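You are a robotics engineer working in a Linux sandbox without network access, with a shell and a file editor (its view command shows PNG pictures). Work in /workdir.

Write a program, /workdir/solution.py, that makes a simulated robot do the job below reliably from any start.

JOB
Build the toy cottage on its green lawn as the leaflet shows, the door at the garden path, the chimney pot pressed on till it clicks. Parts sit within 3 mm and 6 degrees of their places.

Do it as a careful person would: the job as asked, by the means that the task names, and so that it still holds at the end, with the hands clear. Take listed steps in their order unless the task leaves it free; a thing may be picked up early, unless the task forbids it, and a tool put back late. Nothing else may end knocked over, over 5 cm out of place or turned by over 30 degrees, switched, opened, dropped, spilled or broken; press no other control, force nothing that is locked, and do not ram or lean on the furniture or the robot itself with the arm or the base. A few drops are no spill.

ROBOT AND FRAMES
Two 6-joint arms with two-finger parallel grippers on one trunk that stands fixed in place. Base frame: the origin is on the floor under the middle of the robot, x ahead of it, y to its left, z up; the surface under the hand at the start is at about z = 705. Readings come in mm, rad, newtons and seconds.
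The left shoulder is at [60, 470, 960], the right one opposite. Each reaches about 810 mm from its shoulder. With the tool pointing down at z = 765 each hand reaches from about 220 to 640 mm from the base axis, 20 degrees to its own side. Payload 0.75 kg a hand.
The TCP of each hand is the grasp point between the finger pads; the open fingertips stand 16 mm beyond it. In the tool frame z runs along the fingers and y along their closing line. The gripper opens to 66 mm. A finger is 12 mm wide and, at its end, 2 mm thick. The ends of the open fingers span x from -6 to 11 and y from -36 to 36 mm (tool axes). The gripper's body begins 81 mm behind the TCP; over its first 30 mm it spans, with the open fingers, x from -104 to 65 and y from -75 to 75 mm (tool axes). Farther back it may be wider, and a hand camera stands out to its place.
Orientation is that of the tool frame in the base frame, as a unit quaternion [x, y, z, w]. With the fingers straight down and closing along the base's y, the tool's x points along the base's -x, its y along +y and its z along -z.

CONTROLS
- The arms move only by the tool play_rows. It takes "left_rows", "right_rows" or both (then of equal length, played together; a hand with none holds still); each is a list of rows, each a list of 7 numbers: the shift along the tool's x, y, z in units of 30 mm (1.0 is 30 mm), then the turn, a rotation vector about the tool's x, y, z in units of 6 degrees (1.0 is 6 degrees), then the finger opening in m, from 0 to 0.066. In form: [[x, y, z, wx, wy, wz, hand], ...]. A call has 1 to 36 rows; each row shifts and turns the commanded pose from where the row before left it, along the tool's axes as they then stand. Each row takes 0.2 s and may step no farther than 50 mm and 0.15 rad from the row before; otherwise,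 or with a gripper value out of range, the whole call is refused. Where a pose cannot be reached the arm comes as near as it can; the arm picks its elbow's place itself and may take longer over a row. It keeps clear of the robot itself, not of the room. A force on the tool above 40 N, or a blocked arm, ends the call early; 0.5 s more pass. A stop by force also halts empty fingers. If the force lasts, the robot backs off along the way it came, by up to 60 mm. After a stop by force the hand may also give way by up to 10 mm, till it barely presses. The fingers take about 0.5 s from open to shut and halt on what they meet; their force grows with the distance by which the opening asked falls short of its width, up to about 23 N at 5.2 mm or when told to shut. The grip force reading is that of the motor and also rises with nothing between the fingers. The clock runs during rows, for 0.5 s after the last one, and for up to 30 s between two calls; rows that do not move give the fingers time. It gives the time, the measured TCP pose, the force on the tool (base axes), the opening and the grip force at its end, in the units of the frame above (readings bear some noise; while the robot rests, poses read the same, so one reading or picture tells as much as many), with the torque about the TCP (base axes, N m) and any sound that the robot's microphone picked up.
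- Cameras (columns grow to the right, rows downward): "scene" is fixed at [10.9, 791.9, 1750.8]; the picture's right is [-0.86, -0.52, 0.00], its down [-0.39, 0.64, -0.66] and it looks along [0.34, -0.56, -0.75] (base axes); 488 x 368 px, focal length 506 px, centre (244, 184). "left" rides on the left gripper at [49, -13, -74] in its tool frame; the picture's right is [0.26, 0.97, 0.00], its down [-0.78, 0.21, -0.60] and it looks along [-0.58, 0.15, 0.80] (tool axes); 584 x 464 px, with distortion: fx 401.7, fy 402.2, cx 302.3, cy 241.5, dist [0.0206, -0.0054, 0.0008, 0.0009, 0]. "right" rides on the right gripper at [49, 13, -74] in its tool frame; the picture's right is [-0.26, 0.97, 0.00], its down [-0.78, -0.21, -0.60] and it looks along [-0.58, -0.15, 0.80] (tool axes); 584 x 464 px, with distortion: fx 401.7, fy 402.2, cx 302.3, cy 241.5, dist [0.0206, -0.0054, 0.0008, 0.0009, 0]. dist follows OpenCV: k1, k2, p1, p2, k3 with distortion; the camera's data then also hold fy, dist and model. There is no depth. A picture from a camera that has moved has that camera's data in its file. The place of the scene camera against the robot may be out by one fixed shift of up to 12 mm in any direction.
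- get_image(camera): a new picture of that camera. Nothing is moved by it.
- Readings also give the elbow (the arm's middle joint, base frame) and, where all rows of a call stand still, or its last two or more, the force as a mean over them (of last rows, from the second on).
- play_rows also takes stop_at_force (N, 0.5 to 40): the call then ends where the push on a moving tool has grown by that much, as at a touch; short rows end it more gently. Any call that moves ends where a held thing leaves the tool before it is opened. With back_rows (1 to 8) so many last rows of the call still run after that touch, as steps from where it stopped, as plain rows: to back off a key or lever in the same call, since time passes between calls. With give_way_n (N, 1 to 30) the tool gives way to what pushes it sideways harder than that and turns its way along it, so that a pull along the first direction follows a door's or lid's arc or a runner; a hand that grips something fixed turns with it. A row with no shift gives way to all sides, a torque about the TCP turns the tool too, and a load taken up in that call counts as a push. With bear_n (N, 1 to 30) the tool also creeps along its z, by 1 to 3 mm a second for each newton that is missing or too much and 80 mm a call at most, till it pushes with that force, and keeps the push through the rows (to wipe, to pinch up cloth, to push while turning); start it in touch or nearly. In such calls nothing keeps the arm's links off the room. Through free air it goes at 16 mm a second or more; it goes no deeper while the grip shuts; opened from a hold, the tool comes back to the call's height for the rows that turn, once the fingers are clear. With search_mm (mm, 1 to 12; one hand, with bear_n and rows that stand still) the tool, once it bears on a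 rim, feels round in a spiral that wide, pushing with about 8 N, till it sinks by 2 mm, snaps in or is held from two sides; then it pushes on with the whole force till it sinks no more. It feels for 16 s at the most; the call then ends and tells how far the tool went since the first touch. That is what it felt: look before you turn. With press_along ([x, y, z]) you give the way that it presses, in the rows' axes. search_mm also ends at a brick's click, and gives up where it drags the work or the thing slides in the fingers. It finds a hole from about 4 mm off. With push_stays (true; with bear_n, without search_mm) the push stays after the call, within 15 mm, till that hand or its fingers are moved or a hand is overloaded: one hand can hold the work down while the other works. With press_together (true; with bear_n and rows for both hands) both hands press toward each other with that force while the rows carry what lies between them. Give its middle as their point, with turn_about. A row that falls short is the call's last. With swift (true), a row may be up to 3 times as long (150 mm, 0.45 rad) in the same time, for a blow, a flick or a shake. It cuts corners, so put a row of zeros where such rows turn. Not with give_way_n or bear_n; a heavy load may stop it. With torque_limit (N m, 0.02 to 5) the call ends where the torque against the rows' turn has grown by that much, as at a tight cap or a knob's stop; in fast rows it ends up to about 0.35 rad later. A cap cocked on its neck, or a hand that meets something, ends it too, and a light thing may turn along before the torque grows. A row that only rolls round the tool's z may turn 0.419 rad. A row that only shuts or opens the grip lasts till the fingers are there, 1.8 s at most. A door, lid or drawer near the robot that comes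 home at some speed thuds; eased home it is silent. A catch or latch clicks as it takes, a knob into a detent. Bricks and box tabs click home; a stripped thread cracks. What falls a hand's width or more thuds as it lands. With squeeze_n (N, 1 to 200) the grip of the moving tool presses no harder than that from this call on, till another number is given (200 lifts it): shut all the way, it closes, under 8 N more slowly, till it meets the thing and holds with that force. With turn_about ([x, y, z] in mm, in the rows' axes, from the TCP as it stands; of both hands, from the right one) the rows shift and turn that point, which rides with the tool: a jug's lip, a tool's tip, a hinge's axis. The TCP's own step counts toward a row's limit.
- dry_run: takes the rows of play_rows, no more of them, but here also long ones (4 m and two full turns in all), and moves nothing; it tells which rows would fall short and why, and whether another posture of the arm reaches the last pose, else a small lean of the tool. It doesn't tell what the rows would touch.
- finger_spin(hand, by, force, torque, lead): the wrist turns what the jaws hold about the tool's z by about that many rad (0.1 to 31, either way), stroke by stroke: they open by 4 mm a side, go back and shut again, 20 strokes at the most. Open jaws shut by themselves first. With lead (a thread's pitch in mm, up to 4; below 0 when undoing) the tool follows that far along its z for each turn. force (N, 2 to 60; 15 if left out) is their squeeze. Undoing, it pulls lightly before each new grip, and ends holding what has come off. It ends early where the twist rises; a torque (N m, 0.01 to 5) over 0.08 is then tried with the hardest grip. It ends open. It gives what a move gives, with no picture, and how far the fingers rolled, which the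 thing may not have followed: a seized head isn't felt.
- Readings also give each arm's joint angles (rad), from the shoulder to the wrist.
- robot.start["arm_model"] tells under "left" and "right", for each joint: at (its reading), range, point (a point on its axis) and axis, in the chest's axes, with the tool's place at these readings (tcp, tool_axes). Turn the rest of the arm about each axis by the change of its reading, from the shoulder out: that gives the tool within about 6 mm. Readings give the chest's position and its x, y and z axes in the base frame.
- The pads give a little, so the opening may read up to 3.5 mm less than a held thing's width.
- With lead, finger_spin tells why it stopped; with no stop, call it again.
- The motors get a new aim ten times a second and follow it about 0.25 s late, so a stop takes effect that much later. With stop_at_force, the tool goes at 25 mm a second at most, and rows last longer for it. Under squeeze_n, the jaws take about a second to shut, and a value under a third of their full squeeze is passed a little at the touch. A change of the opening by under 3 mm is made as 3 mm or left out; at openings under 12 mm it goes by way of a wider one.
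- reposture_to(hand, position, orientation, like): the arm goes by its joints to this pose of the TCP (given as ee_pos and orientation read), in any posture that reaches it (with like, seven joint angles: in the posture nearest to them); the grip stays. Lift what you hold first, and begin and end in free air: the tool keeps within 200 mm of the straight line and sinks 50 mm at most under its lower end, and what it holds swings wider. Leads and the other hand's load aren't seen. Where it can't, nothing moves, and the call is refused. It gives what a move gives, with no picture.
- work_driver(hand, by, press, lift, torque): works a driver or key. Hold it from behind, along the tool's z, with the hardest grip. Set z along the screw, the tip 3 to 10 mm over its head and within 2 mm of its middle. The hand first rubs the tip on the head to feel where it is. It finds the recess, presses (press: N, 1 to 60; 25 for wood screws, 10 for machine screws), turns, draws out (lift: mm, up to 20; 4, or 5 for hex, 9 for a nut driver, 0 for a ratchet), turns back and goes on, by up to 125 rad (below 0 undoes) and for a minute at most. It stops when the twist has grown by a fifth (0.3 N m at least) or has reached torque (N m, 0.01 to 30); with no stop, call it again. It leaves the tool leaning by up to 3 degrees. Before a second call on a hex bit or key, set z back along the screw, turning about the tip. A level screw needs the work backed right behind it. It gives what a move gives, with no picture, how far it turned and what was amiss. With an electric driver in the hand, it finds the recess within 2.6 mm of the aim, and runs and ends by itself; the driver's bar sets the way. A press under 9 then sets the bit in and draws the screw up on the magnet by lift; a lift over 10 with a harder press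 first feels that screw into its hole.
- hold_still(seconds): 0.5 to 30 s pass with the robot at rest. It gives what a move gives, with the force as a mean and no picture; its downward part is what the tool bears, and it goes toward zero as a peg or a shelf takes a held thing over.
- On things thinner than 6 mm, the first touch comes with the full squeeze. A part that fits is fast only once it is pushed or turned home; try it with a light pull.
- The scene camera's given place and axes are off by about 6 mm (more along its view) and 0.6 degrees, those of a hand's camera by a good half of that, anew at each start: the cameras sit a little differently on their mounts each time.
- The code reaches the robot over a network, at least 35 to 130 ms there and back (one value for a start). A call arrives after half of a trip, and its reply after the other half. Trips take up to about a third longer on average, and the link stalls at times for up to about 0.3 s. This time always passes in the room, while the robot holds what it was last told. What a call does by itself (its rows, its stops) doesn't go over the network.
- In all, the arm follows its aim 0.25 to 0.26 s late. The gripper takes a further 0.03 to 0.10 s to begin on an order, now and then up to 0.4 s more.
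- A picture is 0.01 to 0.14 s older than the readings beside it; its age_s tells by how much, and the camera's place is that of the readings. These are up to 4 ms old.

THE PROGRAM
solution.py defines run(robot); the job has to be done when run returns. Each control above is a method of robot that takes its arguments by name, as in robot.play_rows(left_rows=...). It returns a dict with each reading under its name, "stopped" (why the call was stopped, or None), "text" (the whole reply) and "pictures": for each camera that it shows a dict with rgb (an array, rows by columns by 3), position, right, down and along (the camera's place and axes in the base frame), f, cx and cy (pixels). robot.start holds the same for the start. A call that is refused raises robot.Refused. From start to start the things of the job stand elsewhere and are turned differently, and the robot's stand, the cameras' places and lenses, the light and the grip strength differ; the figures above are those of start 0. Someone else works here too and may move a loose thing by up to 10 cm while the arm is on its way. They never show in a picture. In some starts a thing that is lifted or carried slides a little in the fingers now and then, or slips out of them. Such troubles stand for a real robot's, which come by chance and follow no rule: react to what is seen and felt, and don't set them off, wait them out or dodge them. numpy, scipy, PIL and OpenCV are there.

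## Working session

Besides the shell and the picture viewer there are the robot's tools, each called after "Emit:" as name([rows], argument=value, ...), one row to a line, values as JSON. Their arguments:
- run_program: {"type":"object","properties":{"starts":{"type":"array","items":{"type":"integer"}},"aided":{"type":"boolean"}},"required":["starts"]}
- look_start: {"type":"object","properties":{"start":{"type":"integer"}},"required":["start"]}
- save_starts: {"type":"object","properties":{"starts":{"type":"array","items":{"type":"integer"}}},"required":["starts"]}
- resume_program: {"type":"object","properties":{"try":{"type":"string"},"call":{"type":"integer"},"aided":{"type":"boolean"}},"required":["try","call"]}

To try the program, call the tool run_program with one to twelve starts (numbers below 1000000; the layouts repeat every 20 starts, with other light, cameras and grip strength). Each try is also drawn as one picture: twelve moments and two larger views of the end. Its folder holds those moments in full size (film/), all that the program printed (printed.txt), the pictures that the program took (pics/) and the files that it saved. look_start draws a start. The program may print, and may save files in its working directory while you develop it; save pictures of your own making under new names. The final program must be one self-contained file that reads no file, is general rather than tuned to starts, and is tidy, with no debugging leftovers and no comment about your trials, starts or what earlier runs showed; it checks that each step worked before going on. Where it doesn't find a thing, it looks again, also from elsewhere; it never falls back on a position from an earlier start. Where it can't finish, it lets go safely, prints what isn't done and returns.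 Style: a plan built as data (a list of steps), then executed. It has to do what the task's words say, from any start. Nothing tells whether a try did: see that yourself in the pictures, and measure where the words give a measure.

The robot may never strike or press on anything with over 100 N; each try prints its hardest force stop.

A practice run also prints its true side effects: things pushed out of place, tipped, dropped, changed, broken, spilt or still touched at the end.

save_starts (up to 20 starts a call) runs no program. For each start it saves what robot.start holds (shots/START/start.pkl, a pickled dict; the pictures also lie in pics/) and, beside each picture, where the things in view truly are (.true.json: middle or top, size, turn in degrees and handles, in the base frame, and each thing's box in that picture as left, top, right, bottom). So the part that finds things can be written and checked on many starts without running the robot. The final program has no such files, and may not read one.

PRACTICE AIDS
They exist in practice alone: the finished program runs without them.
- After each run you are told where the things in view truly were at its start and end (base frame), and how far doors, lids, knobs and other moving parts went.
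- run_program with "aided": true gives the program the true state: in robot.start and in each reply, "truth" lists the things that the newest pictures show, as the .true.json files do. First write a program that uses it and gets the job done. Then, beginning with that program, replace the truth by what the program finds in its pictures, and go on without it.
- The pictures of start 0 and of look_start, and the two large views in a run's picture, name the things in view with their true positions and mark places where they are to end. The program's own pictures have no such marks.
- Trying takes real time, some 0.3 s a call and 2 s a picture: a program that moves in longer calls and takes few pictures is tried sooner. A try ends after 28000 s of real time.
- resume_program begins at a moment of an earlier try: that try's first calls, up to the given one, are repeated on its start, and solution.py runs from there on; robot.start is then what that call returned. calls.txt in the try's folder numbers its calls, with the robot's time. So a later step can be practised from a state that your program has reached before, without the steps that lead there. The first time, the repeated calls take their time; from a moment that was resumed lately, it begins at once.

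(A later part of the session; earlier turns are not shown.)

```bash
cd /workdir && cat src/c_world.py src/d_shapes.py
```

```text
# ---------------------------------------------------------------- what is known of the room

Outline = namedtuple("Outline", "pixels normals inner outer weights blur per_twist owners")
Match = namedtuple("Match", "share count")


def spreads(across, upward, tilt, yaw):
    """The uncertainty of a pose, from mm and degrees."""
    return np.array([across, across, upward, tilt * DEG, tilt * DEG, yaw * DEG])


class Body:
    """A rigid thing whose pose on its parent is known with some uncertainty."""

    def __init__(self, world, name, parent, local, spread, shape=None):
        self.world, self.name, self.parent, self.local, self.shape = world, name, parent, local, shape
        self.slot = world.add(self, spread)

    def root(self):
        return self if self.parent is None else self.parent.root()

    def placed(self):
        return self.local if self.parent is None else self.parent.placed() @ self.local

    def response(self):
        """The twist of the body, in the base frame, for each unit of error in the world's state."""
        result = np.zeros((6, len(self.world.covariance))) if self.parent is None else self.parent.response()
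        result[:, self.slot] += adjoint(self.placed())
        return result

    def correct(self, error):
        self.local = self.local @ from_twist(error)

    def loosen(self, spread, about=np.eye(4)):
        """Allows for the body having moved by about that much, in the given frame on it."""
        moved = adjoint(about) * spread
        self.world.covariance[self.slot, self.slot] += moved @ moved.T

    def put(self, parent, local, spread):
        """Replaces what is known of the body."""
        self.parent, self.local = parent, local
        self.world.covariance[self.slot] = 0
        self.world.covariance[:, self.slot] = 0
        self.loosen(spread)

    def hang_on(self, parent):
        """Lets the body ride on another one from now on, where it is."""
        placed = self.placed()
        change = np.eye(len(self.world.covariance))
        change[self.slot] = adjoint(inverse(placed)) @ (self.response() - (parent.response() if parent else 0))
        self.world.covariance = change @ self.world.covariance @ change.T
        self.parent, self.local = parent, inverse(parent.placed()) @ placed if parent else placed

    def tie(self, other, about, target, spread):
        """Takes in that a frame on the body lies at the target, a pose that rides on the other body."""
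        back = inverse(self.placed() @ about)
        response = self.response() - (other.response() if other else 0)
        self.world.measure(adjoint(back) @ response, to_twist(back @ target), spread)

    def doubt(self, other, about=np.eye(4)):
        """The standard deviations of the pose of a frame on the body, relative to another body."""
        response = adjoint(inverse(self.placed() @ about)) @ (self.response() - other.response())
        return np.sqrt(np.maximum(np.diag(response @ self.world.covariance @ response.T), 0))


class World:
    """A Kalman filter over all bodies, corrected by the outlines that pictures show."""

    POINT_SPACING = 5.0
    POINTS_ALIKE = 8.0

    def __init__(self):
        self.bodies = []
        self.covariance = np.zeros((0, 0))
        self.random = np.random.default_rng(0)

    def add(self, body, spread):
        size = len(self.covariance)
        slot = slice(size, size + len(spread))
        self.covariance = np.pad(self.covariance, (0, len(spread)))
        self.covariance[slot, slot] = np.diag(np.square(spread))
        self.bodies.append(body)
        return slot

    def snapshot(self):
        return [(body.parent, body.local) for body in self.bodies], self.covariance.copy()

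    def restore(self, snapshot):
        for body, (parent, local) in zip(self.bodies, snapshot[0]):
            body.parent, body.local = parent, local
        self.covariance = snapshot[1].copy()

    def correct(self, error):
        for body in self.bodies:
            body.correct(error[body.slot])

    def measure(self, response, residual, spread):
        """Takes in a linear measurement of the state's error."""
        cross = self.covariance @ response.T
        gain = cross @ np.linalg.inv(response @ cross + np.diag(np.square(spread)))
        self.correct(gain @ residual)
        self.covariance = self.covariance - gain @ cross.T

    def cast(self, origin, rays, without=()):
        far, colour = np.full(len(rays), np.inf), np.zeros(len(rays), int)
        for body in self.bodies:
            if body.shape and body not in without:
                back = inverse(body.placed())
                its_far, its_colour = body.shape.cast(apply(back, origin), rays @ back[:3, :3].T)
                colour = np.where(its_far < far, its_colour, colour)
                far = np.minimum(far, its_far)
        return far, colour

    def outline(self, picture, camera, bodies, without=()):
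        """The points of the bodies' outlines at which the picture should show a change of colour."""
        view = camera.placed()
        eye, axes = view[:3, 3], view[:3, :3]
        pieces = []
        for number, body in enumerate(bodies):
            placed = body.placed()
            points, normals, colours, weights = body.shape.outline(apply(inverse(placed), eye),
                                                                   self.POINT_SPACING / picture.focal[0])
            pieces.append(((apply(placed, points) - eye) @ axes, normals @ placed[:3, :3].T @ axes, colours,
                           weights, np.full(len(points), number)))
        points, normals, inner, weights, owners = map(np.concatenate, zip(*pieces))
        pixels, normals = picture.project(points), unit(normals[:, :2])
        keep = np.flatnonzero((points[:, 2] > 15) & picture.holds(pixels))
        sides = np.vstack([pixels[keep] + side * normals[keep] for side in (-0.02, -2.0, 2.5)])
        far, colour = (a.reshape(3, -1) for a in self.cast(eye, picture.rays(sides) @ axes.T, without))
        distance = np.linalg.norm(points[keep], axis=1)
        seen = ((far[0] > distance - 1.5) & (colour[0] == inner[keep]) & (colour[1] == inner[keep])
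                & (colour[2] != inner[keep]) & (far[2] > distance - 10))
        keep, outer = keep[seen], colour[2][seen]
        points, normals, owners = points[keep], normals[keep], owners[keep]
        depth = points[:, 2:]
        pull = normals * picture.focal / depth
        pull = np.hstack([pull, -(pull * points[:, :2]).sum(1, keepdims=True) / depth]) @ axes.T
        per_twist = np.hstack([pull, np.cross(points @ axes.T + eye, pull)])
        blur = np.hypot(0.45, 0.15 * picture.focal[0] / depth[:, 0])
        return Outline(pixels[keep], normals, inner[keep], outer, weights[keep], blur, per_twist, owners)

    def response(self, outline, camera, bodies):
        """How many pixels each point of the outline moves for each unit of error in the state."""
        result, of_camera = np.zeros((len(outline.owners), len(self.covariance))), camera.response()
        for number, body in enumerate(bodies):
            result[outline.owners == number] = outline.per_twist[outline.owners == number] @ (body.response() - of_camera)
        return result

    def insight(self, picture, camera, bodies, frame):
        """For each body, the information on its twist in this frame that a picture would give."""
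        outline = self.outline(picture, camera, bodies)
        rows = outline.per_twist @ adjoint(frame) * (np.sqrt(outline.weights / self.POINTS_ALIKE) / outline.blur)[:, None]
        return np.array([rows[outline.owners == k].T @ rows[outline.owners == k] for k in range(len(bodies))])

    def match(self, picture, camera, bodies, without=()):
        """Corrects the state by a picture, and tells for each body how well its outline fits."""
        before = self.snapshot()
        values, vectors = np.linalg.eigh(self.covariance)
        root = vectors * np.sqrt(np.maximum(values, 0))
        state = np.zeros(len(root))
        for reach in (1.0, 0.25, 0.0):
            outline = self.outline(picture, camera, bodies, without)
            if len(outline.pixels) < 8:
                self.restore(before)
                return {body: Match(0.0, 0.0) for body in bodies}
            response = self.response(outline, camera, bodies) @ root
            doubt = reach * np.minimum(np.linalg.norm(response, axis=1), 25)
            offsets, suits = picture.find_edges(outline.pixels, outline.normals, outline.inner, outline.outer,
                                                int(2.5 * np.percentile(doubt, 95)) + 4)
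            offsets = offsets + (response @ state)[:, None]
            state, information = self.settle(outline, response, offsets, suits, doubt, state, reach == 1.0)
            self.restore(before)
            self.correct(root @ state)
        self.covariance = root @ np.linalg.solve(np.eye(len(root)) + information, root.T)
        near = np.abs(offsets - (response @ state)[:, None]) < 1.0 + outline.blur[:, None]
        fits = (near & (suits > 0.2)).any(1) * outline.weights
        self.debug = (outline, fits, state)
        counts = [outline.weights[outline.owners == k].sum() for k in range(len(bodies))]
        return {body: Match(fits[outline.owners == k].sum() / max(counts[k], 1e-6), counts[k])
                for k, body in enumerate(bodies)}

    def settle(self, outline, response, offsets, suits, doubt, state, widely):
        """The whitened state that best lays the outline on the edges found, and the information gained."""
        values, vectors = np.linalg.eigh(response.T @ response)
        basis = vectors[:, values > 0.5]
        reduced = response @ basis
        offsets = offsets - (response @ state - reduced @ (basis.T @ state))[:, None]
        weights = outline.weights / self.POINTS_ALIKE

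        def likeness(guess, width):
            return suits * np.exp(-0.5 * ((offsets - (guess @ reduced.T)[..., None]) / width[:, None]) ** 2)

        def score(guess, width):
            return np.log(0.08 + likeness(guess, width).sum(-1)) @ weights - 0.5 * (guess ** 2).sum(-1)

        guesses = [basis.T @ state]
        if widely and np.percentile(doubt, 90) > 2.5:
            draws = self.random.normal(size=(400, basis.shape[1]))
            order = np.argsort(-score(draws, np.hypot(1.0, 0.4 * doubt)) - 0.4 * (draws ** 2).sum(1))
            guesses += list(draws[order[:7]])
        results = []
        for number, guess in enumerate(guesses):
            for share in (1.0, 0.7, 0.5, 0.35, 0.25, 0.17, 0.1, 0.05, 0.0, 0.0, 0.0)[2 if number else 0:]:
                width = np.hypot(1.6 * outline.blur, share * doubt)
                like = likeness(guess, width)
                like /= 0.08 + like.sum(1, keepdims=True)
                strength = weights * (1.6 / width) ** 2
                information = (reduced.T * (strength * like.sum(1))) @ reduced
                guess = np.linalg.solve(np.eye(len(guess)) + information,
                                        reduced.T @ (strength * (like * offsets).sum(1)))
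            results.append((score(guess, width), guess, information))
        _, guess, information = max(results, key=lambda result: result[0])
        return basis @ guess, basis @ information @ basis.T


# ---------------------------------------------------------------- the parts and the hands

SOCKET_DEPTH, POST_HEIGHT, PANEL_HEIGHT = 18.0, 99.0, 75.0


def lawn_shape():
    paint = (0, 0.05)
    daisies = ((72.6, -71.6), (42, -68.1), (-44.1, -71.6), (-76.8, -68.3))
    return Shape([Solid(rounded(95, 85, 12, (-22, 0)), "green", 0.5),
                  Solid(box((-42, 42), (-34, 34), paint), "wood"),
                  Solid(box((-15.5, 15.5), (-84.3, -34), paint), "white")]
                 + [Solid(disc(4.3, paint, x, y, 12), "white") for x, y in daisies])


def post_shape(half=10.0, groove=3.0, core=5.0, bevel=1.8):
    bar = np.vstack([box((groove, half), (groove, half), (bevel, POST_HEIGHT - bevel)),
                     box((groove + bevel, half - bevel), (groove + bevel, half - bevel), (0, POST_HEIGHT))])
    return Shape([Solid(box((-core, core), (-core, core), (0, POST_HEIGHT)), "brown")]
                 + [Solid(bar * (x, y, 1), "brown") for x, y in CORNERS])


def panel_shape(length, colour):
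    return Shape([Solid(box((-length / 2, length / 2), (-2.5, 2.5), (0, PANEL_HEIGHT)), colour)])


def roof_shape(half=82.0, wide=64.9, ridge=57.3, eave=9.6, thick=4.5, stack=13.85, top=73.3, peg=2.75, tip=82.0, bx=76.0, by=60.0, bz=8.0, gx=70.0):
    inward = thick * unit(np.array([0, eave - ridge, -wide]))
    slope = np.vstack([box((-half, half), (0,), (ridge, ridge - thick)), box((-half, half), (wide,), (eave,)),
                       box((-half, half), (wide,), (eave,)) + inward])
    gable = np.vstack([box((-gx, gx), (0,), (ridge - thick,)), box((-gx, gx), (-by + 2, by - 2), (bz,))])
    return Shape([Solid(slope, "red"), Solid(slope * (1, -1, 1), "red"), Solid(gable, "white", 0),
                  Solid(box((-bx, bx), (-by, by), (0, bz)), "wood", 0),
                  Solid(box((-stack, stack), (-stack, stack), (30, top)), "white"),
                  Solid(np.vstack([disc(peg, (top, tip - 1.5), sides=12), disc(peg - 1.4, (tip,), sides=12)]), "wood", 0.5)])


def pot_shape(body=8.9, rim=10.0, neck=20.0, top=24.0, bevel=0.5):
    return Shape([Solid(np.vstack([disc(body - bevel, (0,)), disc(body, (bevel, neck))]), "orange"),
                  Solid(np.vstack([disc(rim - bevel, (neck, top)), disc(rim, (neck + bevel, top - bevel))]), "orange")])


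def finger_shape(side):
    root = box((-17.0, 18.8), (4.6, 21.9), (-30,))
    blade = np.vstack([box((-0.5, 9.5), (0, 1.7), (16.1,)), root])
    heel = np.vstack([root + (0, 0, 0.5), box((-24, 28), (7, 28), (-48, -56)), box((-18, 20), (8, 28), (-80,))])
    return Shape([Solid(blade * (1, side, 1), "black"), Solid(heel * (1, side, 1), "black", 0)])


def palm_shape():
    block = [(x, y, z) for x, z in ((-90, -92), (-106, -112), (-66, -137), (-50, -112)) for y in (-23, 23)]
    return Shape([Solid(points, "black", 0) for points in (
        box((-16, 24), (-73, 73), (-78, -105)), block, box((-55, 24), (-22, 22), (-105, -140)),
        box((-28, 28), (-28, 28), (-140, -200)))])
```

```bash
cd /workdir && cat src/e_arm.py
```

```text
# ---------------------------------------------------------------- the arms

class Chain:
    """The joints of one arm: waist, shoulder, elbow, forearm roll, wrist pitch and wrist roll."""

    JOINTS = [0, 1, 3, 4, 5, 6]
    THICKNESS = 42.0

    def __init__(self, model, chest):
        self.signs = np.where([1, 0, 0, 1, 0, 1], -np.sign(model["axis"][0][2]), 1)
        points, angles = np.array(model["point"])[self.JOINTS], self.own(model["at"])
        self.limits = np.array(model["range"])[self.JOINTS]
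        self.shoulder = points[1] + chest
        upper = about_z(angles[0]) @ (points[2] - points[1])
        self.bend = np.arctan2(upper[0], upper[2]) - angles[1]
        self.upper, self.fore, self.hand = np.linalg.norm([upper, points[4] - points[2], model["tcp"] - points[4]],
                                                          axis=1)

    def own(self, readings):
        """The six joint angles, counted the same way on both arms."""
        return np.array(readings)[self.JOINTS] * self.signs

    def links(self, angles):
        """The tool's pose, and a point on the axis of each joint and that axis."""
        waist = about_z(-angles[0])
        fore = waist @ about_y(angles[1] + angles[2])
        hand = fore @ about_z(-angles[3]) @ about_y(angles[4])
        elbow = self.shoulder + self.upper * (waist @ about_y(angles[1] + self.bend))[:, 2]
        wrist = elbow + self.fore * fore[:, 2]
        return (pose(wrist + self.hand * hand[:, 2], hand @ about_z(-angles[5])),
                np.array([self.shoulder, self.shoulder, elbow, wrist, wrist, wrist]),
                np.array([-UP, waist[:, 1], waist[:, 1], -fore[:, 2], hand[:, 1], -hand[:, 2]]))

    def tool(self, angles):
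        return self.links(angles)[0]

    def beads(self, angles):
        """Points along the upper arm and the forearm."""
        _, points, _ = self.links(angles)
        return np.vstack([np.linspace(points[1], points[2], 4)[2:], np.linspace(points[2], points[3], 7)[1:]])

    def rates(self, angles, frame):
        """The twist of the hand, in this frame, for a turn of each joint."""
        _, points, axes = self.links(angles)
        return adjoint(inverse(frame)) @ np.hstack([np.cross(points, axes), axes]).T

    def stretch(self, tool):
        """By how much the arm could be longer than it has to be for this pose of the tool."""
        return self.upper + self.fore - np.linalg.norm(tool[:3, 3] - self.hand * tool[:3, 2] - self.shoulder)

    def postures(self, tool):
        """The joint angles for a pose of the tool, with the wrist bent one way and the other."""
        wrist = tool[:3, 3] - self.hand * tool[:3, 2] - self.shoulder
        span = min(np.linalg.norm(wrist), self.upper + self.fore - 1e-6)
        slope, waist = np.arctan2(np.hypot(*wrist[:2]), wrist[2]), -np.arctan2(wrist[1], wrist[0])
        upper, fore = (np.arccos(np.clip((span ** 2 + a ** 2 - b ** 2) / (2 * span * a), -1, 1))
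                       for a, b in ((self.upper, self.fore), (self.fore, self.upper)))
        shoulder = slope - upper - self.bend
        rest = (about_z(-waist) @ about_y(slope + fore)).T @ tool[:3, :3]
        return np.array([(waist, shoulder, slope + fore - shoulder, -np.arctan2(way * rest[1, 2], way * rest[0, 2]),
                          way * np.arccos(np.clip(rest[2, 2], -1, 1)), -np.arctan2(way * rest[2, 1], -way * rest[2, 0]))
                         for way in (1, -1)])

    def nearest(self, tool, angles):
        postures = angles + (self.postures(tool) - angles + np.pi) % (2 * np.pi) - np.pi
        return postures[np.abs(postures - angles).sum(1).argmin()]

    def slack(self, angles):
        """The least distance of a joint from its limits."""
        return min((angles - self.limits[:, 0]).min(), (self.limits[:, 1] - angles).min())

    def awkwardness(self, angles):
        """Grows near a straight elbow, a straight wrist and the joints' limits, and with a twisted forearm."""
        straight = max(0.0, 1 - self.stretch(self.tool(angles)) / 40)
        return (2 * straight ** 2 + 2 * max(0.0, 1 - abs(angles[4]) / 0.6) ** 2
                + 2 * max(0.0, 1 - self.slack(angles) / 0.35) ** 2 + 0.25 * angles[3] ** 2 + 0.3 * (angles[4] < 0))

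    def loads(self, angles):
        """About how hard the arm's weight turns each joint, as a share of the most."""
        tool, points, axes = self.links(angles)
        weights = np.array([points[2], points[3], tool[:3, 3] - 110 * tool[:3, 2] - 8 * tool[:3, 0]])
        borne = np.array([[1, 1, 1], [1, 1, 1], [0, 1, 1], [0, 0, 1], [0, 0, 1], [0, 0, 1]])
        levers = (np.cross(weights - points[:, None], -UP) * axes[:, None]).sum(2)
        return (levers * borne).sum(1) / (1, 1500, 700, 90, 90, 90)


class Arm(Body):
    """One arm, as the pose of its tool. Its state is the error of its joint readings.

    That error has a fixed part, a part that grows with the load, and a part that wanders as the joints move.
    """

    FIXED = np.array([15, 20, 20, 45, 25, 25]) * 1e-3
    LOADED = np.array([0, 12, 12, 12, 12, 0]) * 1e-3
    WANDERING = np.array([2.5, 2.5, 2.5, 4, 4, 4]) * 1e-3
    WANDERING_SPAN = 0.4
    LAG = np.array([[2, -3, 0, 3, 1, 3], [-2, -5, -5, -3, -4, -3]]) * 1e-3
    LAG_LOADED = np.array([[0, -2, 0, -3, -3, 0], [0, -48, -6, -3, -3, 0]]) * 1e-3

    def __init__(self, world, side, start):
        super().__init__(world, side, None, np.zeros(18), np.r_[self.FIXED, self.LOADED, self.WANDERING], palm_shape())
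        self.chain = Chain(start["arm_model"][side], np.array(start["chest position"]))
        self.angles = self.chain.own(start[f"{side}_joint angles"])
        self.opening, self.squeeze, self.force = 0.0, 0.0, np.zeros(3)
        self.picture = Picture(start["pictures"][side])
        self.mount = inverse(self.reported(start)) @ self.picture.given
        self.camera = Body(world, "camera", self, self.mount, np.r_[2.5, 2.5, 3.5, np.full(3, 0.4 * DEG)])
        self.fingers = [Body(world, "finger", self, np.eye(4), spreads(0.1, 0.1, 0.05, 0.05), finger_shape(way))
                        for way in (1, -1)]
        self.read(start)
        self.aim, self.asked = self.angles, 66.0
        self.learnt = np.zeros((2, 6))
        self.held = None

    def reported(self, reply):
        return pose(reply[f"{self.name}_ee_pos"], Rotation.from_quat(reply[f"{self.name}_orientation"]).as_matrix())

    def read(self, reply):
        angles = self.chain.own(reply[f"{self.name}_joint angles"])
        tool = self.chain.tool(angles)
        weights = 1 / np.repeat([0.12, 1.1e-3], 3)
        rates = self.chain.rates(angles, tool) * weights[:, None]
        miss = to_twist(inverse(tool) @ self.reported(reply)) * weights
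        self.note(angles + np.linalg.solve(rates.T @ rates + np.eye(6) / 0.6e-3 ** 2, rates.T @ miss))
        opening = reply[f"{self.name}_opening"]
        for way, finger in zip((1, -1), self.fingers):
            finger.local = shift(y=way * (opening - self.opening) / 2) @ finger.local
        self.opening, self.squeeze = opening, reply[f"{self.name}_gripper_force"]
        self.force = np.array(reply.get(f"{self.name}_mean force", reply[f"{self.name}_ft_force"]))

    def note(self, angles):
        """Takes in a new reading of the joints."""
        kept = np.exp(-np.linalg.norm(angles - self.angles) / self.WANDERING_SPAN)
        slot = slice(self.slot.start + 12, self.slot.stop)
        self.world.covariance[slot] *= kept
        self.world.covariance[:, slot] *= kept
        self.world.covariance[slot, slot] += np.diag((1 - kept ** 2) * self.WANDERING ** 2)
        self.local = self.local * np.repeat([1, 1, kept], 6)
        self.angles, self.load = angles, self.chain.loads(angles)

    def true_angles(self):
        return self.angles + self.local[:6] + self.local[6:12] * self.load + self.local[12:]

    def error_at(self, angles):
        """What the true angles will exceed the readings by, in about this posture."""
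        kept = np.exp(-np.linalg.norm(angles - self.true_angles()) / self.WANDERING_SPAN)
        return self.local[:6] + self.local[6:12] * self.chain.loads(angles) + kept * self.local[12:]

    @contextmanager
    def imagined(self, posture):
        """Has the arm stand in this posture, in thought."""
        angles = self.angles
        self.angles = angles + posture - self.true_angles()
        try:
            yield
        finally:
            self.angles = angles

    def postures(self, tool):
        """The postures that give this pose of the tool and leave the joints room, each with its awkwardness."""
        if self.chain.stretch(tool) < 8:
            return []
        return [(posture, self.chain.awkwardness(posture)) for posture in self.chain.postures(tool)
                if self.chain.slack(posture) > 0.1 and abs(posture[4]) > 0.25]

    def lags(self, angles):
        """How far the command has to lie beyond a joint to move it forward, and to move it back."""
        return self.LAG + self.LAG_LOADED * self.chain.loads(angles) + self.learnt

    def placed(self):
        return self.chain.tool(self.true_angles())

    def response(self):
        twists = self.chain.rates(self.true_angles(), np.eye(4))
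        result = np.zeros((6, len(self.world.covariance)))
        result[:, self.slot] = np.hstack([twists, twists * self.load, twists])
        return result

    def correct(self, error):
        self.local = self.local + error
```

```bash
cd /workdir && cat src/f_rig.py; cat build.sh dev.py tracing.py ex7.py
```

```text
# ---------------------------------------------------------------- room to move

class Space:
    """The room that one arm has while everything else stands still."""

    ENOUGH = 30.0

    def __init__(self, rig, arm, without=(), grip=None, opening=None):
        """The grip is a part and the pose of the tool on it; by default, what the arm holds."""
        self.rig, self.arm, self.other = rig, arm, rig.other(arm)
        opening = arm.opening if opening is None else opening
        self.moving = [(arm.shape, np.eye(4), 4.0)]
        self.moving += [(finger.shape, shift(y=way * opening / 2), 0.0) for way, finger in zip((1, -1), arm.fingers)]
        part, tool = grip or (arm.held, arm.held and inverse(arm.held.local))
        self.carried = [(part.shape, inverse(tool), 0.0)] if part else []
        self.still = [(body.shape, inverse(body.placed()), 0.0) for body in rig.world.bodies
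                      if body.shape and body.root() not in rig.arms and body is not part and body not in without]
        self.theirs, self.their_links = [], np.zeros((0, 3))
        if self.other not in without:
            self.mind(self.other.true_angles())

    def mind(self, angles):
        """Keeps clear of the other arm in this posture, too."""
        back = self.other.placed() @ inverse(self.other.chain.tool(angles))
        self.theirs += [(body.shape, inverse(body.placed()) @ back, 22.0) for body in self.rig.world.bodies
                        if body.shape and body.root() is self.other]
        self.their_links = np.vstack([self.their_links, self.other.chain.beads(angles)])

    def clearance(self, angles, carrying=True):
        """The least distance, beyond what is wanted in any case, from the arm in this posture to anything."""
        tool, links = self.arm.chain.tool(angles), self.arm.chain.beads(angles)
        least = min(self.ENOUGH, self.rig.bounds(links[2:]).min() - Chain.THICKNESS)
        for shape, back, spare in self.still + self.theirs:
            least = min(least, shape.distances(apply(back, links)).min() - Chain.THICKNESS - spare)
        if len(self.their_links):
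            apart = np.linalg.norm(links[:, None] - self.their_links, axis=2).min()
            least = min(least, apart - 2 * Chain.THICKNESS - 22)
        for shape, local, own_spare in self.moving + (self.carried if carrying else []):
            placed = tool @ local
            least = min(least, self.rig.bounds(apply(placed, shape.points)).min() - own_spare)
            if len(self.their_links):
                least = min(least, shape.distances(apply(inverse(placed), self.their_links)).min() - Chain.THICKNESS - 22)
            for other, back, spare in self.still + self.theirs:
                if least > 0:
                    spare += own_spare
                    least = other.distance(shape, back @ placed, least + spare) - spare
        return least

    def passable(self, first, last, margins):
        """Whether the joints can go evenly from one posture to the other, with the margins at its ends."""
        count = int(np.abs(last - first) @ (650, 650, 500, 300, 300, 120) / 30) + 2
        shares = np.arange(1, count) / count
        for share in shares[np.argsort(np.abs(shares - 0.5) % 0.25)]:
            needed = min(18.0, margins[0] + 6 * share * count - 6, margins[1] + 6 * (1 - share) * count - 6)
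            if self.clearance(first + share * (last - first)) < needed:
                return False
        return True

    def route(self, first, last):
        """Postures by which the arm gets from the first to the last one."""
        chain = self.arm.chain
        ends = [(posture, self.clearance(posture)) for posture in (first, last)]
        if self.passable(first, last, (ends[0][1], ends[1][1])):
            return [last]
        trees = [[(posture, margin, [posture])] for posture, margin in ends]
        for attempt in range(300):
            near, far = trees[attempt % 2], trees[1 - attempt % 2]
            start, margin, path = near[self.rig.world.random.integers(len(near))]
            tool = chain.tool(start)
            if attempt < 6:
                tool[:3, 3] += (40 + 25 * attempt) * (UP - 0.2 * unit(tool[:3, 3] - chain.shoulder))
                between = chain.nearest(tool, start)
            else:
                between = start + self.rig.world.random.random() * (far[0][0] - start) * self.rig.world.random.random(6)
                between += self.rig.world.random.normal((0, -0.15, -0.05, 0, 0, 0), (0.15, 0.2, 0.2, 0.3, 0.3, 0.3))
            if chain.slack(between) < 0.05 or self.clearance(between) < 18 \
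                    or not self.passable(start, between, (margin, 18)):
                continue
            near.append((between, 18, path + [between]))
            for end, end_margin, rest in far[:1] + far[1:][-3:]:
                if self.passable(between, end, (18, end_margin)):
                    whole = path + [between] + rest[::-1]
                    return (whole[::-1] if attempt % 2 else whole)[1:]
        raise Trouble(f"the {self.arm.name} arm finds no free way")


# ---------------------------------------------------------------- moving and looking

class Rig:
    """The robot: moves its arms against their friction, and keeps the world up to date."""

    def __init__(self, robot):
        self.robot, self.world = robot, World()
        self.left, self.right = self.arms = [Arm(self.world, side, robot.start) for side in ("left", "right")]
        self.table, self.back = 705.0, 480.0
        self.heard = ""

    def other(self, arm):
        return self.right if arm is self.left else self.left

    def bounds(self, points):
        """How far points keep from the table, the robot's trunk and whatever stands behind the kit."""
        x, y, z = points.T
        behind = np.maximum(0.92 * (self.back - x) + 0.38 * (z - self.table), z - self.table - 290)
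        return np.minimum.reduce([z - self.table, behind, np.maximum(x - 125, z - 1010)])

    def call(self, control, **arguments):
        reply = getattr(self.robot, control)(**arguments)
        for arm in self.arms:
            arm.read(reply)
        return reply

    def play(self, arm, aims, still=0, **options):
        """Sends the arm's command through these joint angles."""
        tools = [arm.chain.tool(aim) for aim in [arm.aim, *aims]]
        rows = []
        for first, last in zip(tools, tools[1:]):
            far, angle = gap(first, last)
            count = int(max(far / 45, angle / 0.14)) + 1
            stages = [blend(first, last, k / count) for k in range(count + 1)]
            rows += [to_twist(inverse(a) @ b) / np.repeat([30, 6 * DEG], 3) for a, b in zip(stages, stages[1:])]
        rows = [[*map(float, row), arm.asked / 1000] for row in rows + [np.zeros(6)] * still]
        arm.aim = aims[-1] if len(aims) else arm.aim
        for first in range(0, len(rows), 36):
            reply = self.call("play_rows", **{f"{arm.name}_rows": rows[first:first + 36]}, **options)
        return reply

    def grip(self, arm, opening, **options):
        arm.asked = float(opening)
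        return self.play(arm, [], 3, **options)

    def steer(self, arm, goals, still=1, **options):
        """Leads the joints through these readings, making up for the lag that friction gives them."""
        start = last = arm.angles
        lag, aims, ways = arm.aim - arm.angles, [], np.zeros(6)
        for goal in goals:
            moving = np.abs(goal - last) > 3e-4
            ways = np.where(moving, np.sign(goal - last), ways)
            needed = np.where(moving, np.where(ways > 0, *arm.lags(goal)), lag)
            if np.abs(needed - lag).max() > 0.012:
                aims.append(last + needed)
            lag, last = needed, np.where(moving, goal, last)
            aims.append(last + lag)
        reply = self.play(arm, aims, still, **options)
        lags = arm.lags(arm.angles)
        for joint in np.flatnonzero(ways):
            side = int(ways[joint] < 0)
            surplus = arm.aim[joint] - arm.angles[joint] - lags[side, joint]
            if (arm.angles[joint] - start[joint]) * ways[joint] > 7e-4 or surplus * ways[joint] > 0:
                arm.learnt[side, joint] += (0.4, 0.6, 0.4, 0.25, 0.25, 0.25)[joint] * surplus
        return reply

    def travel(self, arm, posture):
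        """Takes the arm to a posture through free air."""
        for stage in Space(self, arm).route(arm.true_angles(), posture):
            reading = stage - arm.error_at(stage)
            aim = reading + np.where(reading > arm.angles, *arm.lags(reading))
            tool, like = arm.chain.tool(aim), np.zeros(7)
            like[Chain.JOINTS] = aim * arm.chain.signs
            self.call("reposture_to", hand=arm.name, position=tool[:3, 3].tolist(), like=like.tolist(),
                      orientation=Rotation.from_matrix(tool[:3, :3]).as_quat().tolist())
            arm.aim = aim
        arm.learnt *= 0.7

    def glide(self, arm, target, about=np.eye(4), step=8.0, **options):
        """Moves a frame on the tool straight to the target."""
        posture = arm.true_angles()
        start = arm.chain.tool(posture) @ about
        far, angle = gap(start, target)
        count = int(max(far, 150 * angle) / step) + 1
        goals = []
        for k in range(1, count + 1):
            posture = arm.chain.nearest(blend(start, target, k / count) @ inverse(about), posture)
            goals.append(posture - arm.error_at(posture))
        return self.steer(arm, goals, **options)

    def nudge(self, arm, target, about, loose):
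        """One small move toward the target. The wrist, which moves by jerks, is used only where it is needed."""
        frame = arm.placed() @ about
        rates = arm.chain.rates(arm.true_angles(), frame) / loose[:, None]
        miss = to_twist(inverse(frame) @ target) / loose
        used = np.ones(6, bool)
        for _ in range(3):
            change = np.zeros(6)
            change[used] = np.linalg.solve(rates[:, used].T @ rates[:, used] + np.eye(used.sum()) / 0.04 ** 2,
                                           rates[:, used].T @ miss)
            used &= np.abs(change) > np.array([0.4, 0.6, 0.9, 4, 3.5, 5]) * 1e-3
        return self.steer(arm, [arm.angles + change * used])

    def hone(self, arm, target, about, loose, tries=6):
        """Nudges till a frame on the tool is at the target, within these bounds along its own axes."""
        for attempt in range(tries + 1):
            if (np.abs(to_twist(inverse(arm.placed() @ about) @ target)) < loose).all():
                return True
            if attempt < tries:
                self.nudge(arm, target, about, loose)
        return False

    def shoot(self, arm):
        """Takes a picture with the arm's camera, which its own fingers help to calibrate."""
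        arm.picture = Picture(self.robot.get_image(camera=arm.name)["pictures"][arm.name])
        arm.note(arm.chain.nearest(arm.picture.given @ inverse(arm.mount), arm.angles))
        return arm.picture

    def see(self, arm, bodies):
        return self.world.match(self.shoot(arm), arm.camera, bodies)

    def vantage(self, arm, bodies, focus, loose, space=None, known=0.0, distances=(185, 250)):
        """A free posture from which the arm's camera tells best how the bodies lie at the focus."""
        space, options = space or Space(self, arm, opening=66), []
        to_tool = spin(x=-0.06) @ inverse(arm.camera.local)
        for azimuth, tilt, roll, distance in itertools.product(range(0, 360, 24), (15, 32, 46, 57, 67), range(0, 360, 36),
                                                               distances):
            axes = about_z(azimuth * DEG) @ about_y(np.pi - tilt * DEG) @ about_z(roll * DEG)
            tool = pose(focus[:3, 3] - distance * axes[:, 2], axes) @ to_tool
            options += [(cost + 0.15 * np.abs(posture - arm.angles).sum(), (azimuth, tilt, distance), posture)
                        for posture, cost in arm.postures(tool)]
        best, tried = (np.inf, None), set()
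        for cost, place, posture in sorted(options, key=lambda option: option[0]):
            if cost > best[0] or len(tried) > 60:
                break
            if place not in tried and space.clearance(posture) >= 19:
                tried.add(place)
                with arm.imagined(posture):
                    information = known + self.world.insight(arm.picture, arm.camera, bodies, focus)
                left = np.linalg.inv(information * np.outer(loose, loose) + np.eye(6) / 25)
                best = min(best, (cost + 1.5 * np.log(1 + 3 * np.einsum("kii", left).sum()), posture),
                           key=lambda option: option[0])
        if best[1] is None:
            raise Trouble(f"the {arm.name} arm finds no place to look from")
        return best[1]
#!/bin/bash
# usage: build.sh [experiment.py]  -> solution.py
cd /workdir; cat src/*.py > lib.py
if [ -n "$1" ]; then cat lib.py dev.py tracing.py $1 | grep -v '^from plot' > solution.py; else cp lib.py solution.py; fi
import pickle,json,time,glob,sys
from plot import *
def draw(picture,world,title='',scale=1.0,o=None):
    im=(255*(picture.rgb.clip(0,255)[...,::-1]/255.)**0.65).astype(np.uint8).copy()
    im=cv2.resize(im,None,fx=scale,fy=scale,interpolation=cv2.INTER_CUBIC)
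    o,f=o or world.debug[:2]
    for p,k in zip(o.pixels,f):
        q=tuple(np.round(((p+.5)*scale-.5)*16).astype(int)); cv2.circle(im,q,14,(255,255,0) if k else (0,0,255),-1,cv2.LINE_AA,4)
    cv2.putText(im,title,(3,14),0,.45,(0,255,255)); return im
np.set_printoptions(precision=2,suppress=True,linewidth=170)
# ---- development tracing
TR={'n':0,'steer':[],'calls':0,'truth':None,'log':open('trace.txt','w'),'t0':time.process_time()}
def say(*a): print(*a,file=TR['log'],flush=True)
def tw(t): return np.r_[t[:3],t[3:]/DEG]
_match=World.match
def match(self,picture,camera,bodies,*a,**k):
    before=[b.placed() for b in bodies]; self.debug=None
    r=_match(self,picture,camera,bodies,*a,**k); TR['n']+=1
    txt=' '.join('%s %.2f/%d'%(b.name,m.share,m.count) for b,m in r.items())
    say('  match d%03d call %d'%(TR['n'],TR['calls']),camera.parent.name,txt)
    if self.debug: cv2.imwrite('d%03d.jpg'%TR['n'],draw(picture,self,'%d %s'%(TR['n'],txt)),[1,90])
    return r
World.match=match
_call=Rig.call
def call(self,control,**k):
    r=_call(self,control,**k); TR['calls']+=1
    extra=[l for l in r['text'].split('\n') if l.strip() and not l.startswith(('left_','right_','clock','chest','truth','left joints','right joints'))]
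    if r['stopped'] or extra: say('  call',TR['calls'],control,'stopped',r['stopped'],str(extra)[:400])
    return r
Rig.call=call
_shoot=Rig.shoot
def shoot(self,arm):
    TR['calls']+=1; return _shoot(self,arm)
Rig.shoot=shoot
_steer=Rig.steer
def steer(self,arm,goals,*a,**k):
    a0,aim0=arm.angles,arm.aim; r=_steer(self,arm,goals,*a,**k); TR['steer'].append((arm.name,a0,aim0,goals[-1],arm.aim,arm.angles,arm.load,len(goals),arm.force)); return r
Rig.steer=steer
def truth(robot,name):
    return [t for t in robot.start['truth'] if name in t['name']]
def true_pose(t,dz=0): return pose((t['centre'][0],t['centre'][1],t['foot_top_z'][0]+dz),about_z(t['yaw']*DEG))
def finish(): pickle.dump(TR['steer'],open('steer.pkl','wb')); say('cpu',time.process_time()-TR['t0'])
def setup(robot):
    rig=Rig(robot); w=rig.world
    sp=spreads(1,.3,.3,1)
    lawn=Body(w,'lawn',None,true_pose(truth(robot,'lawn')[0],22),sp,lawn_shape())
    ps=post_shape()
    posts=[Body(w,'post',None,true_pose(t),sp,ps) for t in sorted(truth(robot,'post'),key=lambda t:t['centre'][0])]
    panels=[Body(w,c,None,true_pose(t),sp,panel_shape(t['size'][0],c)) for t in sorted(truth(robot,'panel'),key=lambda t:t['centre'][0]) for c in ['blue' if 'blue' in t['name'] else 'yellow' if 'yellow' in t['name'] else 'white']]
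    roof=Body(w,'roof',None,true_pose(truth(robot,'roof')[0]),sp,roof_shape())
    rig.back=np.mean([p.local[0,3] for p in posts])+150
    for a in rig.arms: w.match(a.picture,a.camera,a.fingers)
    return rig,lawn,posts,panels,roof
def best(arm,tool): return min(arm.postures(tool),key=lambda o:o[1])[0]
def goto(rig,arm,tool): rig.travel(arm,best(arm,tool))
def pick(rig,arm,part,G,opening,seen,lift):
    rig.grip(arm,opening)
    goto(rig,arm,shift(z=50)@part.placed()@G); rig.see(arm,seen+arm.fingers)
    rig.glide(arm,shift(z=25)@part.placed()@G); rig.see(arm,seen+arm.fingers)
    rig.hone(arm,shift(z=25)@part.placed()@G,np.eye(4),spreads(.7,1.5,.7,.7))
    rig.glide(arm,part.placed()@G); say(rig.hone(arm,part.placed()@G,np.eye(4),spreads(.7,1.5,.7,.7))); rig.see(arm,seen+arm.fingers)
    say('before grip',tw(to_twist(inverse(part.placed()@G)@arm.placed())))
    rig.grip(arm,0); say('held',arm.opening,arm.squeeze)
    part.hang_on(arm); arm.held=part; part.loosen(spreads(1,.5,1,1),G)
    rig.see(arm,[part]+arm.fingers); say('in hand',tw(to_twist(part.local@G)))
    T=arm.placed()
    for h in (10,25,lift):
        rig.glide(arm,shift(z=h)@T); part.loosen(np.array([2,.2,5,.005,.04,.005]),G)
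        rig.see(arm,[part]+arm.fingers); say(h,'off',tw(to_twist(inverse(shift(z=h)@T)@arm.placed())),arm.opening,arm.squeeze,arm.force,'in hand',tw(to_twist(part.local@G)))
def show(rig,arm,part,focus,at,views):
    o=rig.other(arm)
    for T in views:
        goto(rig,arm,T); part.loosen(spreads(.3,.3,.3,.3)); rig.see(o,[part]+arm.fingers); say('in hand',tw(to_twist(part.local)),arm.opening)
def run(robot):
  try:
    rig,lawn,posts,panels,roof=setup(robot); L,R=rig.arms; loose=spreads(.3,1,.4,.4)
    goto(rig,R,shift(330,-330,980)@DOWNWARD)
    rig.travel(L,rig.vantage(L,[lawn],lawn.placed(),loose,distances=(300,))); rig.see(L,[lawn]+L.fingers)
    rig.travel(L,rig.vantage(L,posts,posts[1].placed()@shift(z=80),loose,distances=(250,))); rig.see(L,posts+panels+L.fingers)
    post=posts[1]; G=shift(z=92)@spin(z=np.pi/2)@DOWNWARD@shift(x=-4)
    pick(rig,L,post,G,40,posts+panels,120)
    goto(rig,L,shift(380,200,990)@DOWNWARD)
    rig.travel(R,rig.vantage(R,[lawn],lawn.placed(),loose,distances=(300,))); rig.see(R,[lawn]+R.fingers)
    # horizontal camera looking along +y
    def cam(p,az,el): return pose(p,about_z(az*DEG)@about_y((90+el)*DEG)@about_z(np.pi/2))@inverse(R.camera.local)
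    goto(rig,R,cam((380,20,900),90,0))
    show(rig,L,post,None,None,[shift(380,190,980)@spin(z=a)@DOWNWARD for a in (0,)])
    goto(rig,R,shift(330,-330,980)@DOWNWARD)
    # put it in a socket
    S=lawn.placed()@shift(-55,40,0); S=S@spin(z=np.round((yaw_of(post.placed())-yaw_of(S))/(np.pi/2))*np.pi/2)
    goto(rig,L,shift(z=40)@S@inverse(post.local))
    rig.travel(R,rig.vantage(R,[lawn,post],S,loose))
    for h in (15,4):
        for a in (R,L): rig.see(a,[lawn,post])
        T=lambda h:shift(z=h)@lawn.placed()@shift(-55,40,0)@spin(z=np.round((yaw_of(post.placed())-yaw_of(lawn.placed()))/(np.pi/2))*np.pi/2)
        rig.glide(L,T(h),post.local); say(rig.hone(L,T(h),post.local,spreads(.5,1.5,.5,.7)),tw(to_twist(inverse(T(h))@post.placed())),tw(post.doubt(lawn)))
    for h in (0,-4,-8,-12,-16,-20,-24):
        rig.glide(L,T(h),post.local); say(h,tw(to_twist(inverse(T(0))@post.placed())),L.force,L.opening)
    for a in (R,L): post.loosen(spreads(.5,1,.5,.5)); rig.see(a,[lawn,post])
    say(h,tw(to_twist(inverse(T(0))@post.placed())))
    rig.grip(L,36); post.hang_on(lawn); L.held=None; post.loosen(spreads(.5,1,1,1))
    rig.glide(L,shift(z=60)@L.placed())
    for a in (R,L): rig.see(a,[lawn,post])
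    say('seated',tw(to_twist(inverse(T(0))@post.placed())),tw(post.doubt(lawn)))
    goto(rig,R,shift(330,-330,980)@DOWNWARD)
    panel=panels[1]; G=shift(z=72)@DOWNWARD@shift(x=-4)
    pick(rig,L,panel,G,25,posts+panels,120)
    goto(rig,L,shift(380,200,990)@DOWNWARD)
    goto(rig,R,cam((380,-30,910),90,0))
    show(rig,L,panel,None,None,[shift(380,190,980)@spin(z=a)@DOWNWARD for a in (0,1.0,2.2,3.1)])
    goto(rig,R,shift(330,-330,980)@DOWNWARD)
  finally: finish()
```

View /workdir/start0/pics/000_scene.png

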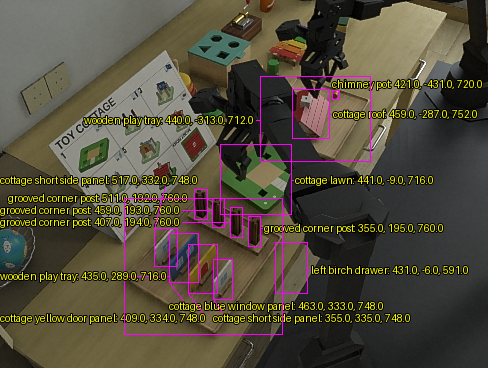

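```bash
cd /workdir && ls shots/0 shots/0/pics runs runs/010* runs/010*/pics | head -120; cat fake.py; cat fit.py t16.py mont.py dm.py; python3 -c "
import json
d=json.load(open('shots/0/pics/000_scene.true.json'))
print(json.dumps(d)[:4000])"
```

```text
runs:
002_start1
003_start14
003_start4
004_start8
005_start2
006_start1
007_start1
008_start1
009_start1
010_start1

runs/010_start1:
calls.txt
d001.jpg
d002.jpg
d003.jpg
d004.jpg
d005.jpg
d006.jpg
d007.jpg
d008.jpg
d009.jpg
d010.jpg
d011.jpg
d012.jpg
d013.jpg
d014.jpg
d015.jpg
d016.jpg
d017.jpg
d018.jpg
d019.jpg
d020.jpg
d021.jpg
d022.jpg
d023.jpg
d024.jpg
d025.jpg
d026.jpg
d027.jpg
d028.jpg
d029.jpg
d030.jpg
d031.jpg
d032.jpg
film
film.png
pics
printed.txt
solution.py
steer.pkl
trace.txt

runs/010_start1/pics:
000_left.json
000_left.png
000_right.json
000_right.png
000_scene.json
000_scene.png
003_left.json
003_left.png
006_left.json
006_left.png
009_left.json
009_left.png
012_left.json
012_left.png
014_left.json
014_left.png
016_left.json
016_left.png
019_left.json
019_left.png
021_left.json
021_left.png
024_left.json
024_left.png
027_right.json
027_right.png
033_right.json
033_right.png
041_right.json
041_right.png
042_left.json
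042_left.png
049_right.json
049_right.png
050_left.json
050_left.png
062_right.json
062_right.png
063_left.json
063_left.png
067_right.json
067_right.png
068_left.json
068_left.png
074_left.json
074_left.png
076_left.json
076_left.png
080_left.json
080_left.png
082_left.json
082_left.png
085_left.json
085_left.png
087_left.json
087_left.png
089_left.json
089_left.png
094_right.json
094_right.png
097_right.json
097_right.png
099_right.json
099_right.png
102_right.json
from fit import *
LAY=pickle.load(open('layouts.pkl','rb'))
class Fake:
    def __init__(s,n):
        s.start=pickle.load(open(f'shots/{n}/start.pkl','rb')); s.start['truth']=LAY[n]
def say(*a): print(*a)
def truth(robot,name): return [t for t in robot.start['truth'] if name in t['name']]
def true_pose(t,dz=0): return pose((t['centre'][0],t['centre'][1],t['foot_top_z'][0]+dz),about_z(t['yaw']*DEG))
def put(arm,posture): arm.angles=arm.angles+posture-arm.true_angles()
from lib import *
exec(open('dev.py').read())
from scipy.spatial import cKDTree
def fit(groups,params,sig,its=5,reach=4):
    """groups: list of (world, [view]); view=(picture,camera,bodies,setup); setup(params) sets shapes/opening. All world states persist (no jitter model)."""
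    names=list(params); p=np.array([params[k] for k in names],float); p0=p.copy(); sig=np.array([sig.get(k,sig.get('*',1)) for k in names])
    states=[getattr(w,'state0',np.zeros(len(w.covariance))).copy() for w,_ in groups]
    for it in range(its):
        H=np.diag(1/sig**2); g=-(p-p0)/sig**2; back=[]; res=[]
        for gi,(w,views) in enumerate(groups):
            n=len(w.covariance); Pi=np.linalg.inv(w.covariance+1e-12*np.eye(n))
            A=np.zeros((n+len(p),)*2); b=np.zeros(n+len(p)); A[:n,:n]=Pi; b[:n]=-Pi@states[gi]
            for pic,cam,bodies,setup in views:
                setup(dict(zip(names,p))); o=w.outline(pic,cam,bodies)
                if len(o.pixels)<5: continue
                off,su=pic.find_edges(o.pixels,o.normals,o.inner,o.outer,reach)
                k=(su*np.exp(-(off/reach)**2)).argmax(1); r=off[np.arange(len(k)),k]; su=su[np.arange(len(k)),k]
                J=np.zeros((len(r),len(p)))
                for j in range(len(p)):
                    q=p.copy(); q[j]+=0.02; setup(dict(zip(names,q))); o2=w.outline(pic,cam,bodies)
                    d,i=cKDTree(np.c_[o2.pixels,20*o2.normals]).query(np.c_[o.pixels,20*o.normals])
                    J[:,j]=((o2.pixels[i]-o.pixels)*o.normals).sum(1)/0.02*(d<4)
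                setup(dict(zip(names,p)))
                W=o.weights*(su>0.2)/o.blur**2/(1+(r/(o.blur*max(1.2,4-it)))**2)/8; F=np.c_[w.response(o,cam,bodies),J]
                A+=(F.T*W)@F; b+=F.T@(W*r); res+=list(np.abs(r[su>0.2]))
                pic.dbg=(o,(su>0.2)&(np.abs(r)<1+o.blur))
            K=np.linalg.solve(A[:n,:n],np.c_[A[:n,n:],b[:n]]); H+=A[n:,n:]-A[n:,:n]@K[:,:-1]; g+=b[n:]-A[n:,:n]@K[:,-1]; back.append(K)
        dp=np.linalg.solve(H,g); p+=dp
        for gi,(w,_) in enumerate(groups):
            d=back[gi][:,-1]-back[gi][:,:-1]@dp; w.correct(d); states[gi]+=d
        print(it,'med %.2f n %d'%(np.median(res),len(res)),' '.join('%s=%.2f'%(k,v) for k,v in zip(names,p)))
    print('sd',np.sqrt(np.diag(np.linalg.inv(H))))
    return dict(zip(names,p))
def wire(im,pic,cam,body,scale=1.0,col=(0,255,255)):
    T=inverse(cam.placed())@body.placed()
    for e in body.shape.edges:
        a=apply(T,e[:2])
        if (a[:,2]>5).all():
            px=((pic.project(a)+.5)*scale-.5)*16; cv2.line(im,tuple(px[0].astype(int)),tuple(px[1].astype(int)),col,1,cv2.LINE_AA,4)
    return im
def base(pic,scale=1.0,g=0.65):
    im=(255*(pic.rgb.clip(0,255)[...,::-1]/255.)**g).astype(np.uint8).copy()
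    return cv2.resize(im,None,fx=scale,fy=scale,interpolation=cv2.INTER_CUBIC)
from fit import *
import os
LOG=pickle.load(open('runs/002_start1/log.pkl','rb')); st=pickle.load(open('shots/1/start.pkl','rb'))
print([ (i,t) for i,(t,h,r) in enumerate(LOG)])
def world_for(i):
    tag,h,r=LOG[i]; w=World(); a=Arm(w,h,st); pic=Picture(r['pictures'][h]); tool=pic.given@inverse(a.mount)
    a.note(tool,a.chain.postures(tool)[0]); return w,a,pic
def cached(fn):
    C={}
    def f(p):
        k=tuple(p.values())
        if k not in C: C[k]=fn(**p)
        return C[k]
    return f
def defaults(fn,names):
    import inspect; d=inspect.signature(fn).parameters; return {k:d[k].default for k in names.split()}
def run(idx,fn,P0,sig,poses,spread,crop=None,its=8,scale=1):
    S=cached(fn); groups=[]
    for i in idx:
        w,a,pic=world_for(i); w.match(pic,a.camera,a.fingers)
        bs=[Body(w,'b',None,T,spread,S(P0)) for T in poses]
        def setup(p,bs=bs):
            for b in bs: b.shape=S(p)
        cov=w.covariance.copy(); print(i,[np.round(m,2) for m in w.match(pic,a.camera,bs).values()]); w.covariance=cov
        groups.append((w,[(pic,a.camera,bs,setup)]))
    p=fit(groups,P0,sig,its=its,reach=8); ims=[]
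    for w,(v,) in groups:
        v[3](p); im=draw(v[0],w,scale=scale,o=v[0].dbg); [wire(im,v[0],v[1],b,scale) for b in v[2]]; ims.append(im)
    return ims
if __name__=='__main__':
    ims=run([i for i,l in enumerate(LOG) if l[0]=='roof'],roof_shape,defaults(roof_shape,'half wide ridge eave stack top peg tip thick'),{'*':5,'half':.1,'tip':.3},[pose((305,-269,711),about_z(138*DEG))],spreads(1,1,.5,1))
    grid(ims,3,'v/m1.png')
import sys, cv2, numpy as np
def mont(files, out, cols, scale=1.0, gamma=None):
    ims=[cv2.imread(f) for f in files]
    ims=[cv2.resize(i,None,fx=scale,fy=scale,interpolation=cv2.INTER_CUBIC if scale>1 else cv2.INTER_AREA) for i in ims]
    h=max(i.shape[0] for i in ims); w=max(i.shape[1] for i in ims)
    rows=(len(ims)+cols-1)//cols
    M=np.zeros((rows*h,cols*w,3),np.uint8)
    for k,i in enumerate(ims):
        if gamma: i=(255*(i/255.)**gamma).astype(np.uint8)
        cv2.putText(i,'/'.join(files[k].split('/')[-3:]).replace('pics/','').replace('.png',''),(3,14),0,0.45,(0,255,255),1)
        M[k//cols*h:k//cols*h+i.shape[0],k%cols*w:k%cols*w+i.shape[1]]=i
    cv2.imwrite(out,M)
if __name__=='__main__':
    mont(sys.argv[4:],sys.argv[1],int(sys.argv[2]),float(sys.argv[3]),0.75)
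import sys,glob,cv2
from plot import grid
d=sorted(glob.glob('runs/%s*'%sys.argv[1]))[0]; 
def idx(a):
    if '-' in a: x,y=a.split('-'); return range(int(x),int(y)+1)
    return [int(a)]
ims=[cv2.imread('%s/d%03d.jpg'%(d,i)) for a in sys.argv[3:] for i in idx(a)]; ims=[i for i in ims if i is not None]
grid(ims,int(sys.argv[2]),'v/m1.png')
{"time_s": 0.0, "things": [{"name": "cottage lawn", "centre": [441.0, -9.0, 716.0], "size": [190.0, 170.0, 22.0], "yaw": -101.0, "tilt": 0, "foot_top_z": [705.0, 727.0], "box": [220, 144, 291, 214]}, {"name": "grooved corner post", "centre": [355.0, 195.0, 760.0], "size": [20.0, 20.0, 99.0], "yaw": -91.0, "tilt": 0, "foot_top_z": [711.0, 810.0], "box": [248, 216, 260, 246]}, {"name": "grooved corner post", "centre": [407.0, 194.0, 760.0], "size": [20.0, 20.0, 99.0], "yaw": -91.0, "tilt": 0, "foot_top_z": [711.0, 810.0], "box": [230, 207, 242, 237]}, {"name": "grooved corner post", "centre": [459.0, 193.0, 760.0], "size": [20.0, 20.0, 99.0], "yaw": -91.0, "tilt": 0, "foot_top_z": [711.0, 810.0], "box": [212, 198, 224, 227]}, {"name": "grooved corner post", "centre": [511.0, 192.0, 760.0], "size": [20.0, 20.0, 99.0], "yaw": -91.0, "tilt": 0, "foot_top_z": [711.0, 810.0], "box": [194, 189, 207, 219]}, {"name": "cottage blue window panel", "centre": [463.0, 333.0, 748.0], "size": [99.0, 5.0, 75.0], "yaw": -91.0, "tilt": 0, "foot_top_z": [711.0, 786.0], "box": [169, 233, 198, 282]}, {"name": "cottage short side panel", "centre": [355.0, 335.0, 748.0], "size": [69.0, 5.0, 75.0], "yaw": -91.0, "tilt": 0, "foot_top_z": [711.0, 786.0], "box": [213, 259, 232, 299]}, {"name": "cottage short side panel", "centre": [517.0, 332.0, 748.0], "size": [69.0, 5.0, 75.0], "yaw": -91.0, "tilt": 0, "foot_top_z": [711.0, 786.0], "box": [154, 228, 177, 266]},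 {"name": "cottage yellow door panel", "centre": [409.0, 334.0, 748.0], "size": [99.0, 5.0, 75.0], "yaw": -91.0, "tilt": 0, "foot_top_z": [711.0, 786.0], "box": [188, 244, 217, 293]}, {"name": "cottage roof", "centre": [459.0, -287.0, 752.0], "size": [164.0, 130.0, 82.0], "yaw": -74.0, "tilt": 0, "foot_top_z": [711.0, 793.0], "box": [292, 89, 329, 138]}, {"name": "chimney pot", "centre": [421.0, -431.0, 720.0], "size": [20.0, 20.0, 24.0], "yaw": -79.0, "tilt": 88, "foot_top_z": [710.0, 731.0], "box": [332, 90, 339, 99]}, {"name": "wooden play tray", "centre": [435.0, 289.0, 716.0], "size": [300.0, 260.0, 22.0], "yaw": -91.0, "tilt": 0, "foot_top_z": [705.0, 727.0], "box": [124, 198, 282, 334]}, {"name": "wooden play tray", "centre": [440.0, -313.0, 712.0], "size": [300.0, 260.0, 14.0], "yaw": -88.0, "tilt": 0, "foot_top_z": [705.0, 719.0], "box": [260, 76, 370, 161]}, {"name": "blue stacking ring", "centre": [635.0, -220.0, 714.0], "size": [60.0, 60.0, 18.0], "yaw": -90.0, "tilt": 0, "foot_top_z": [705.0, 723.0]}, {"name": "left birch drawer", "centre": [431.0, -6.0, 591.0], "handles": [[250.0, -6.0, 610.0]], "moves": "slides", "axis": [-1.0, 0.0, 0.0], "now": 0.0, "shut_open": [0.0, 304.0], "box": [275, 242, 307, 293]}]}
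```

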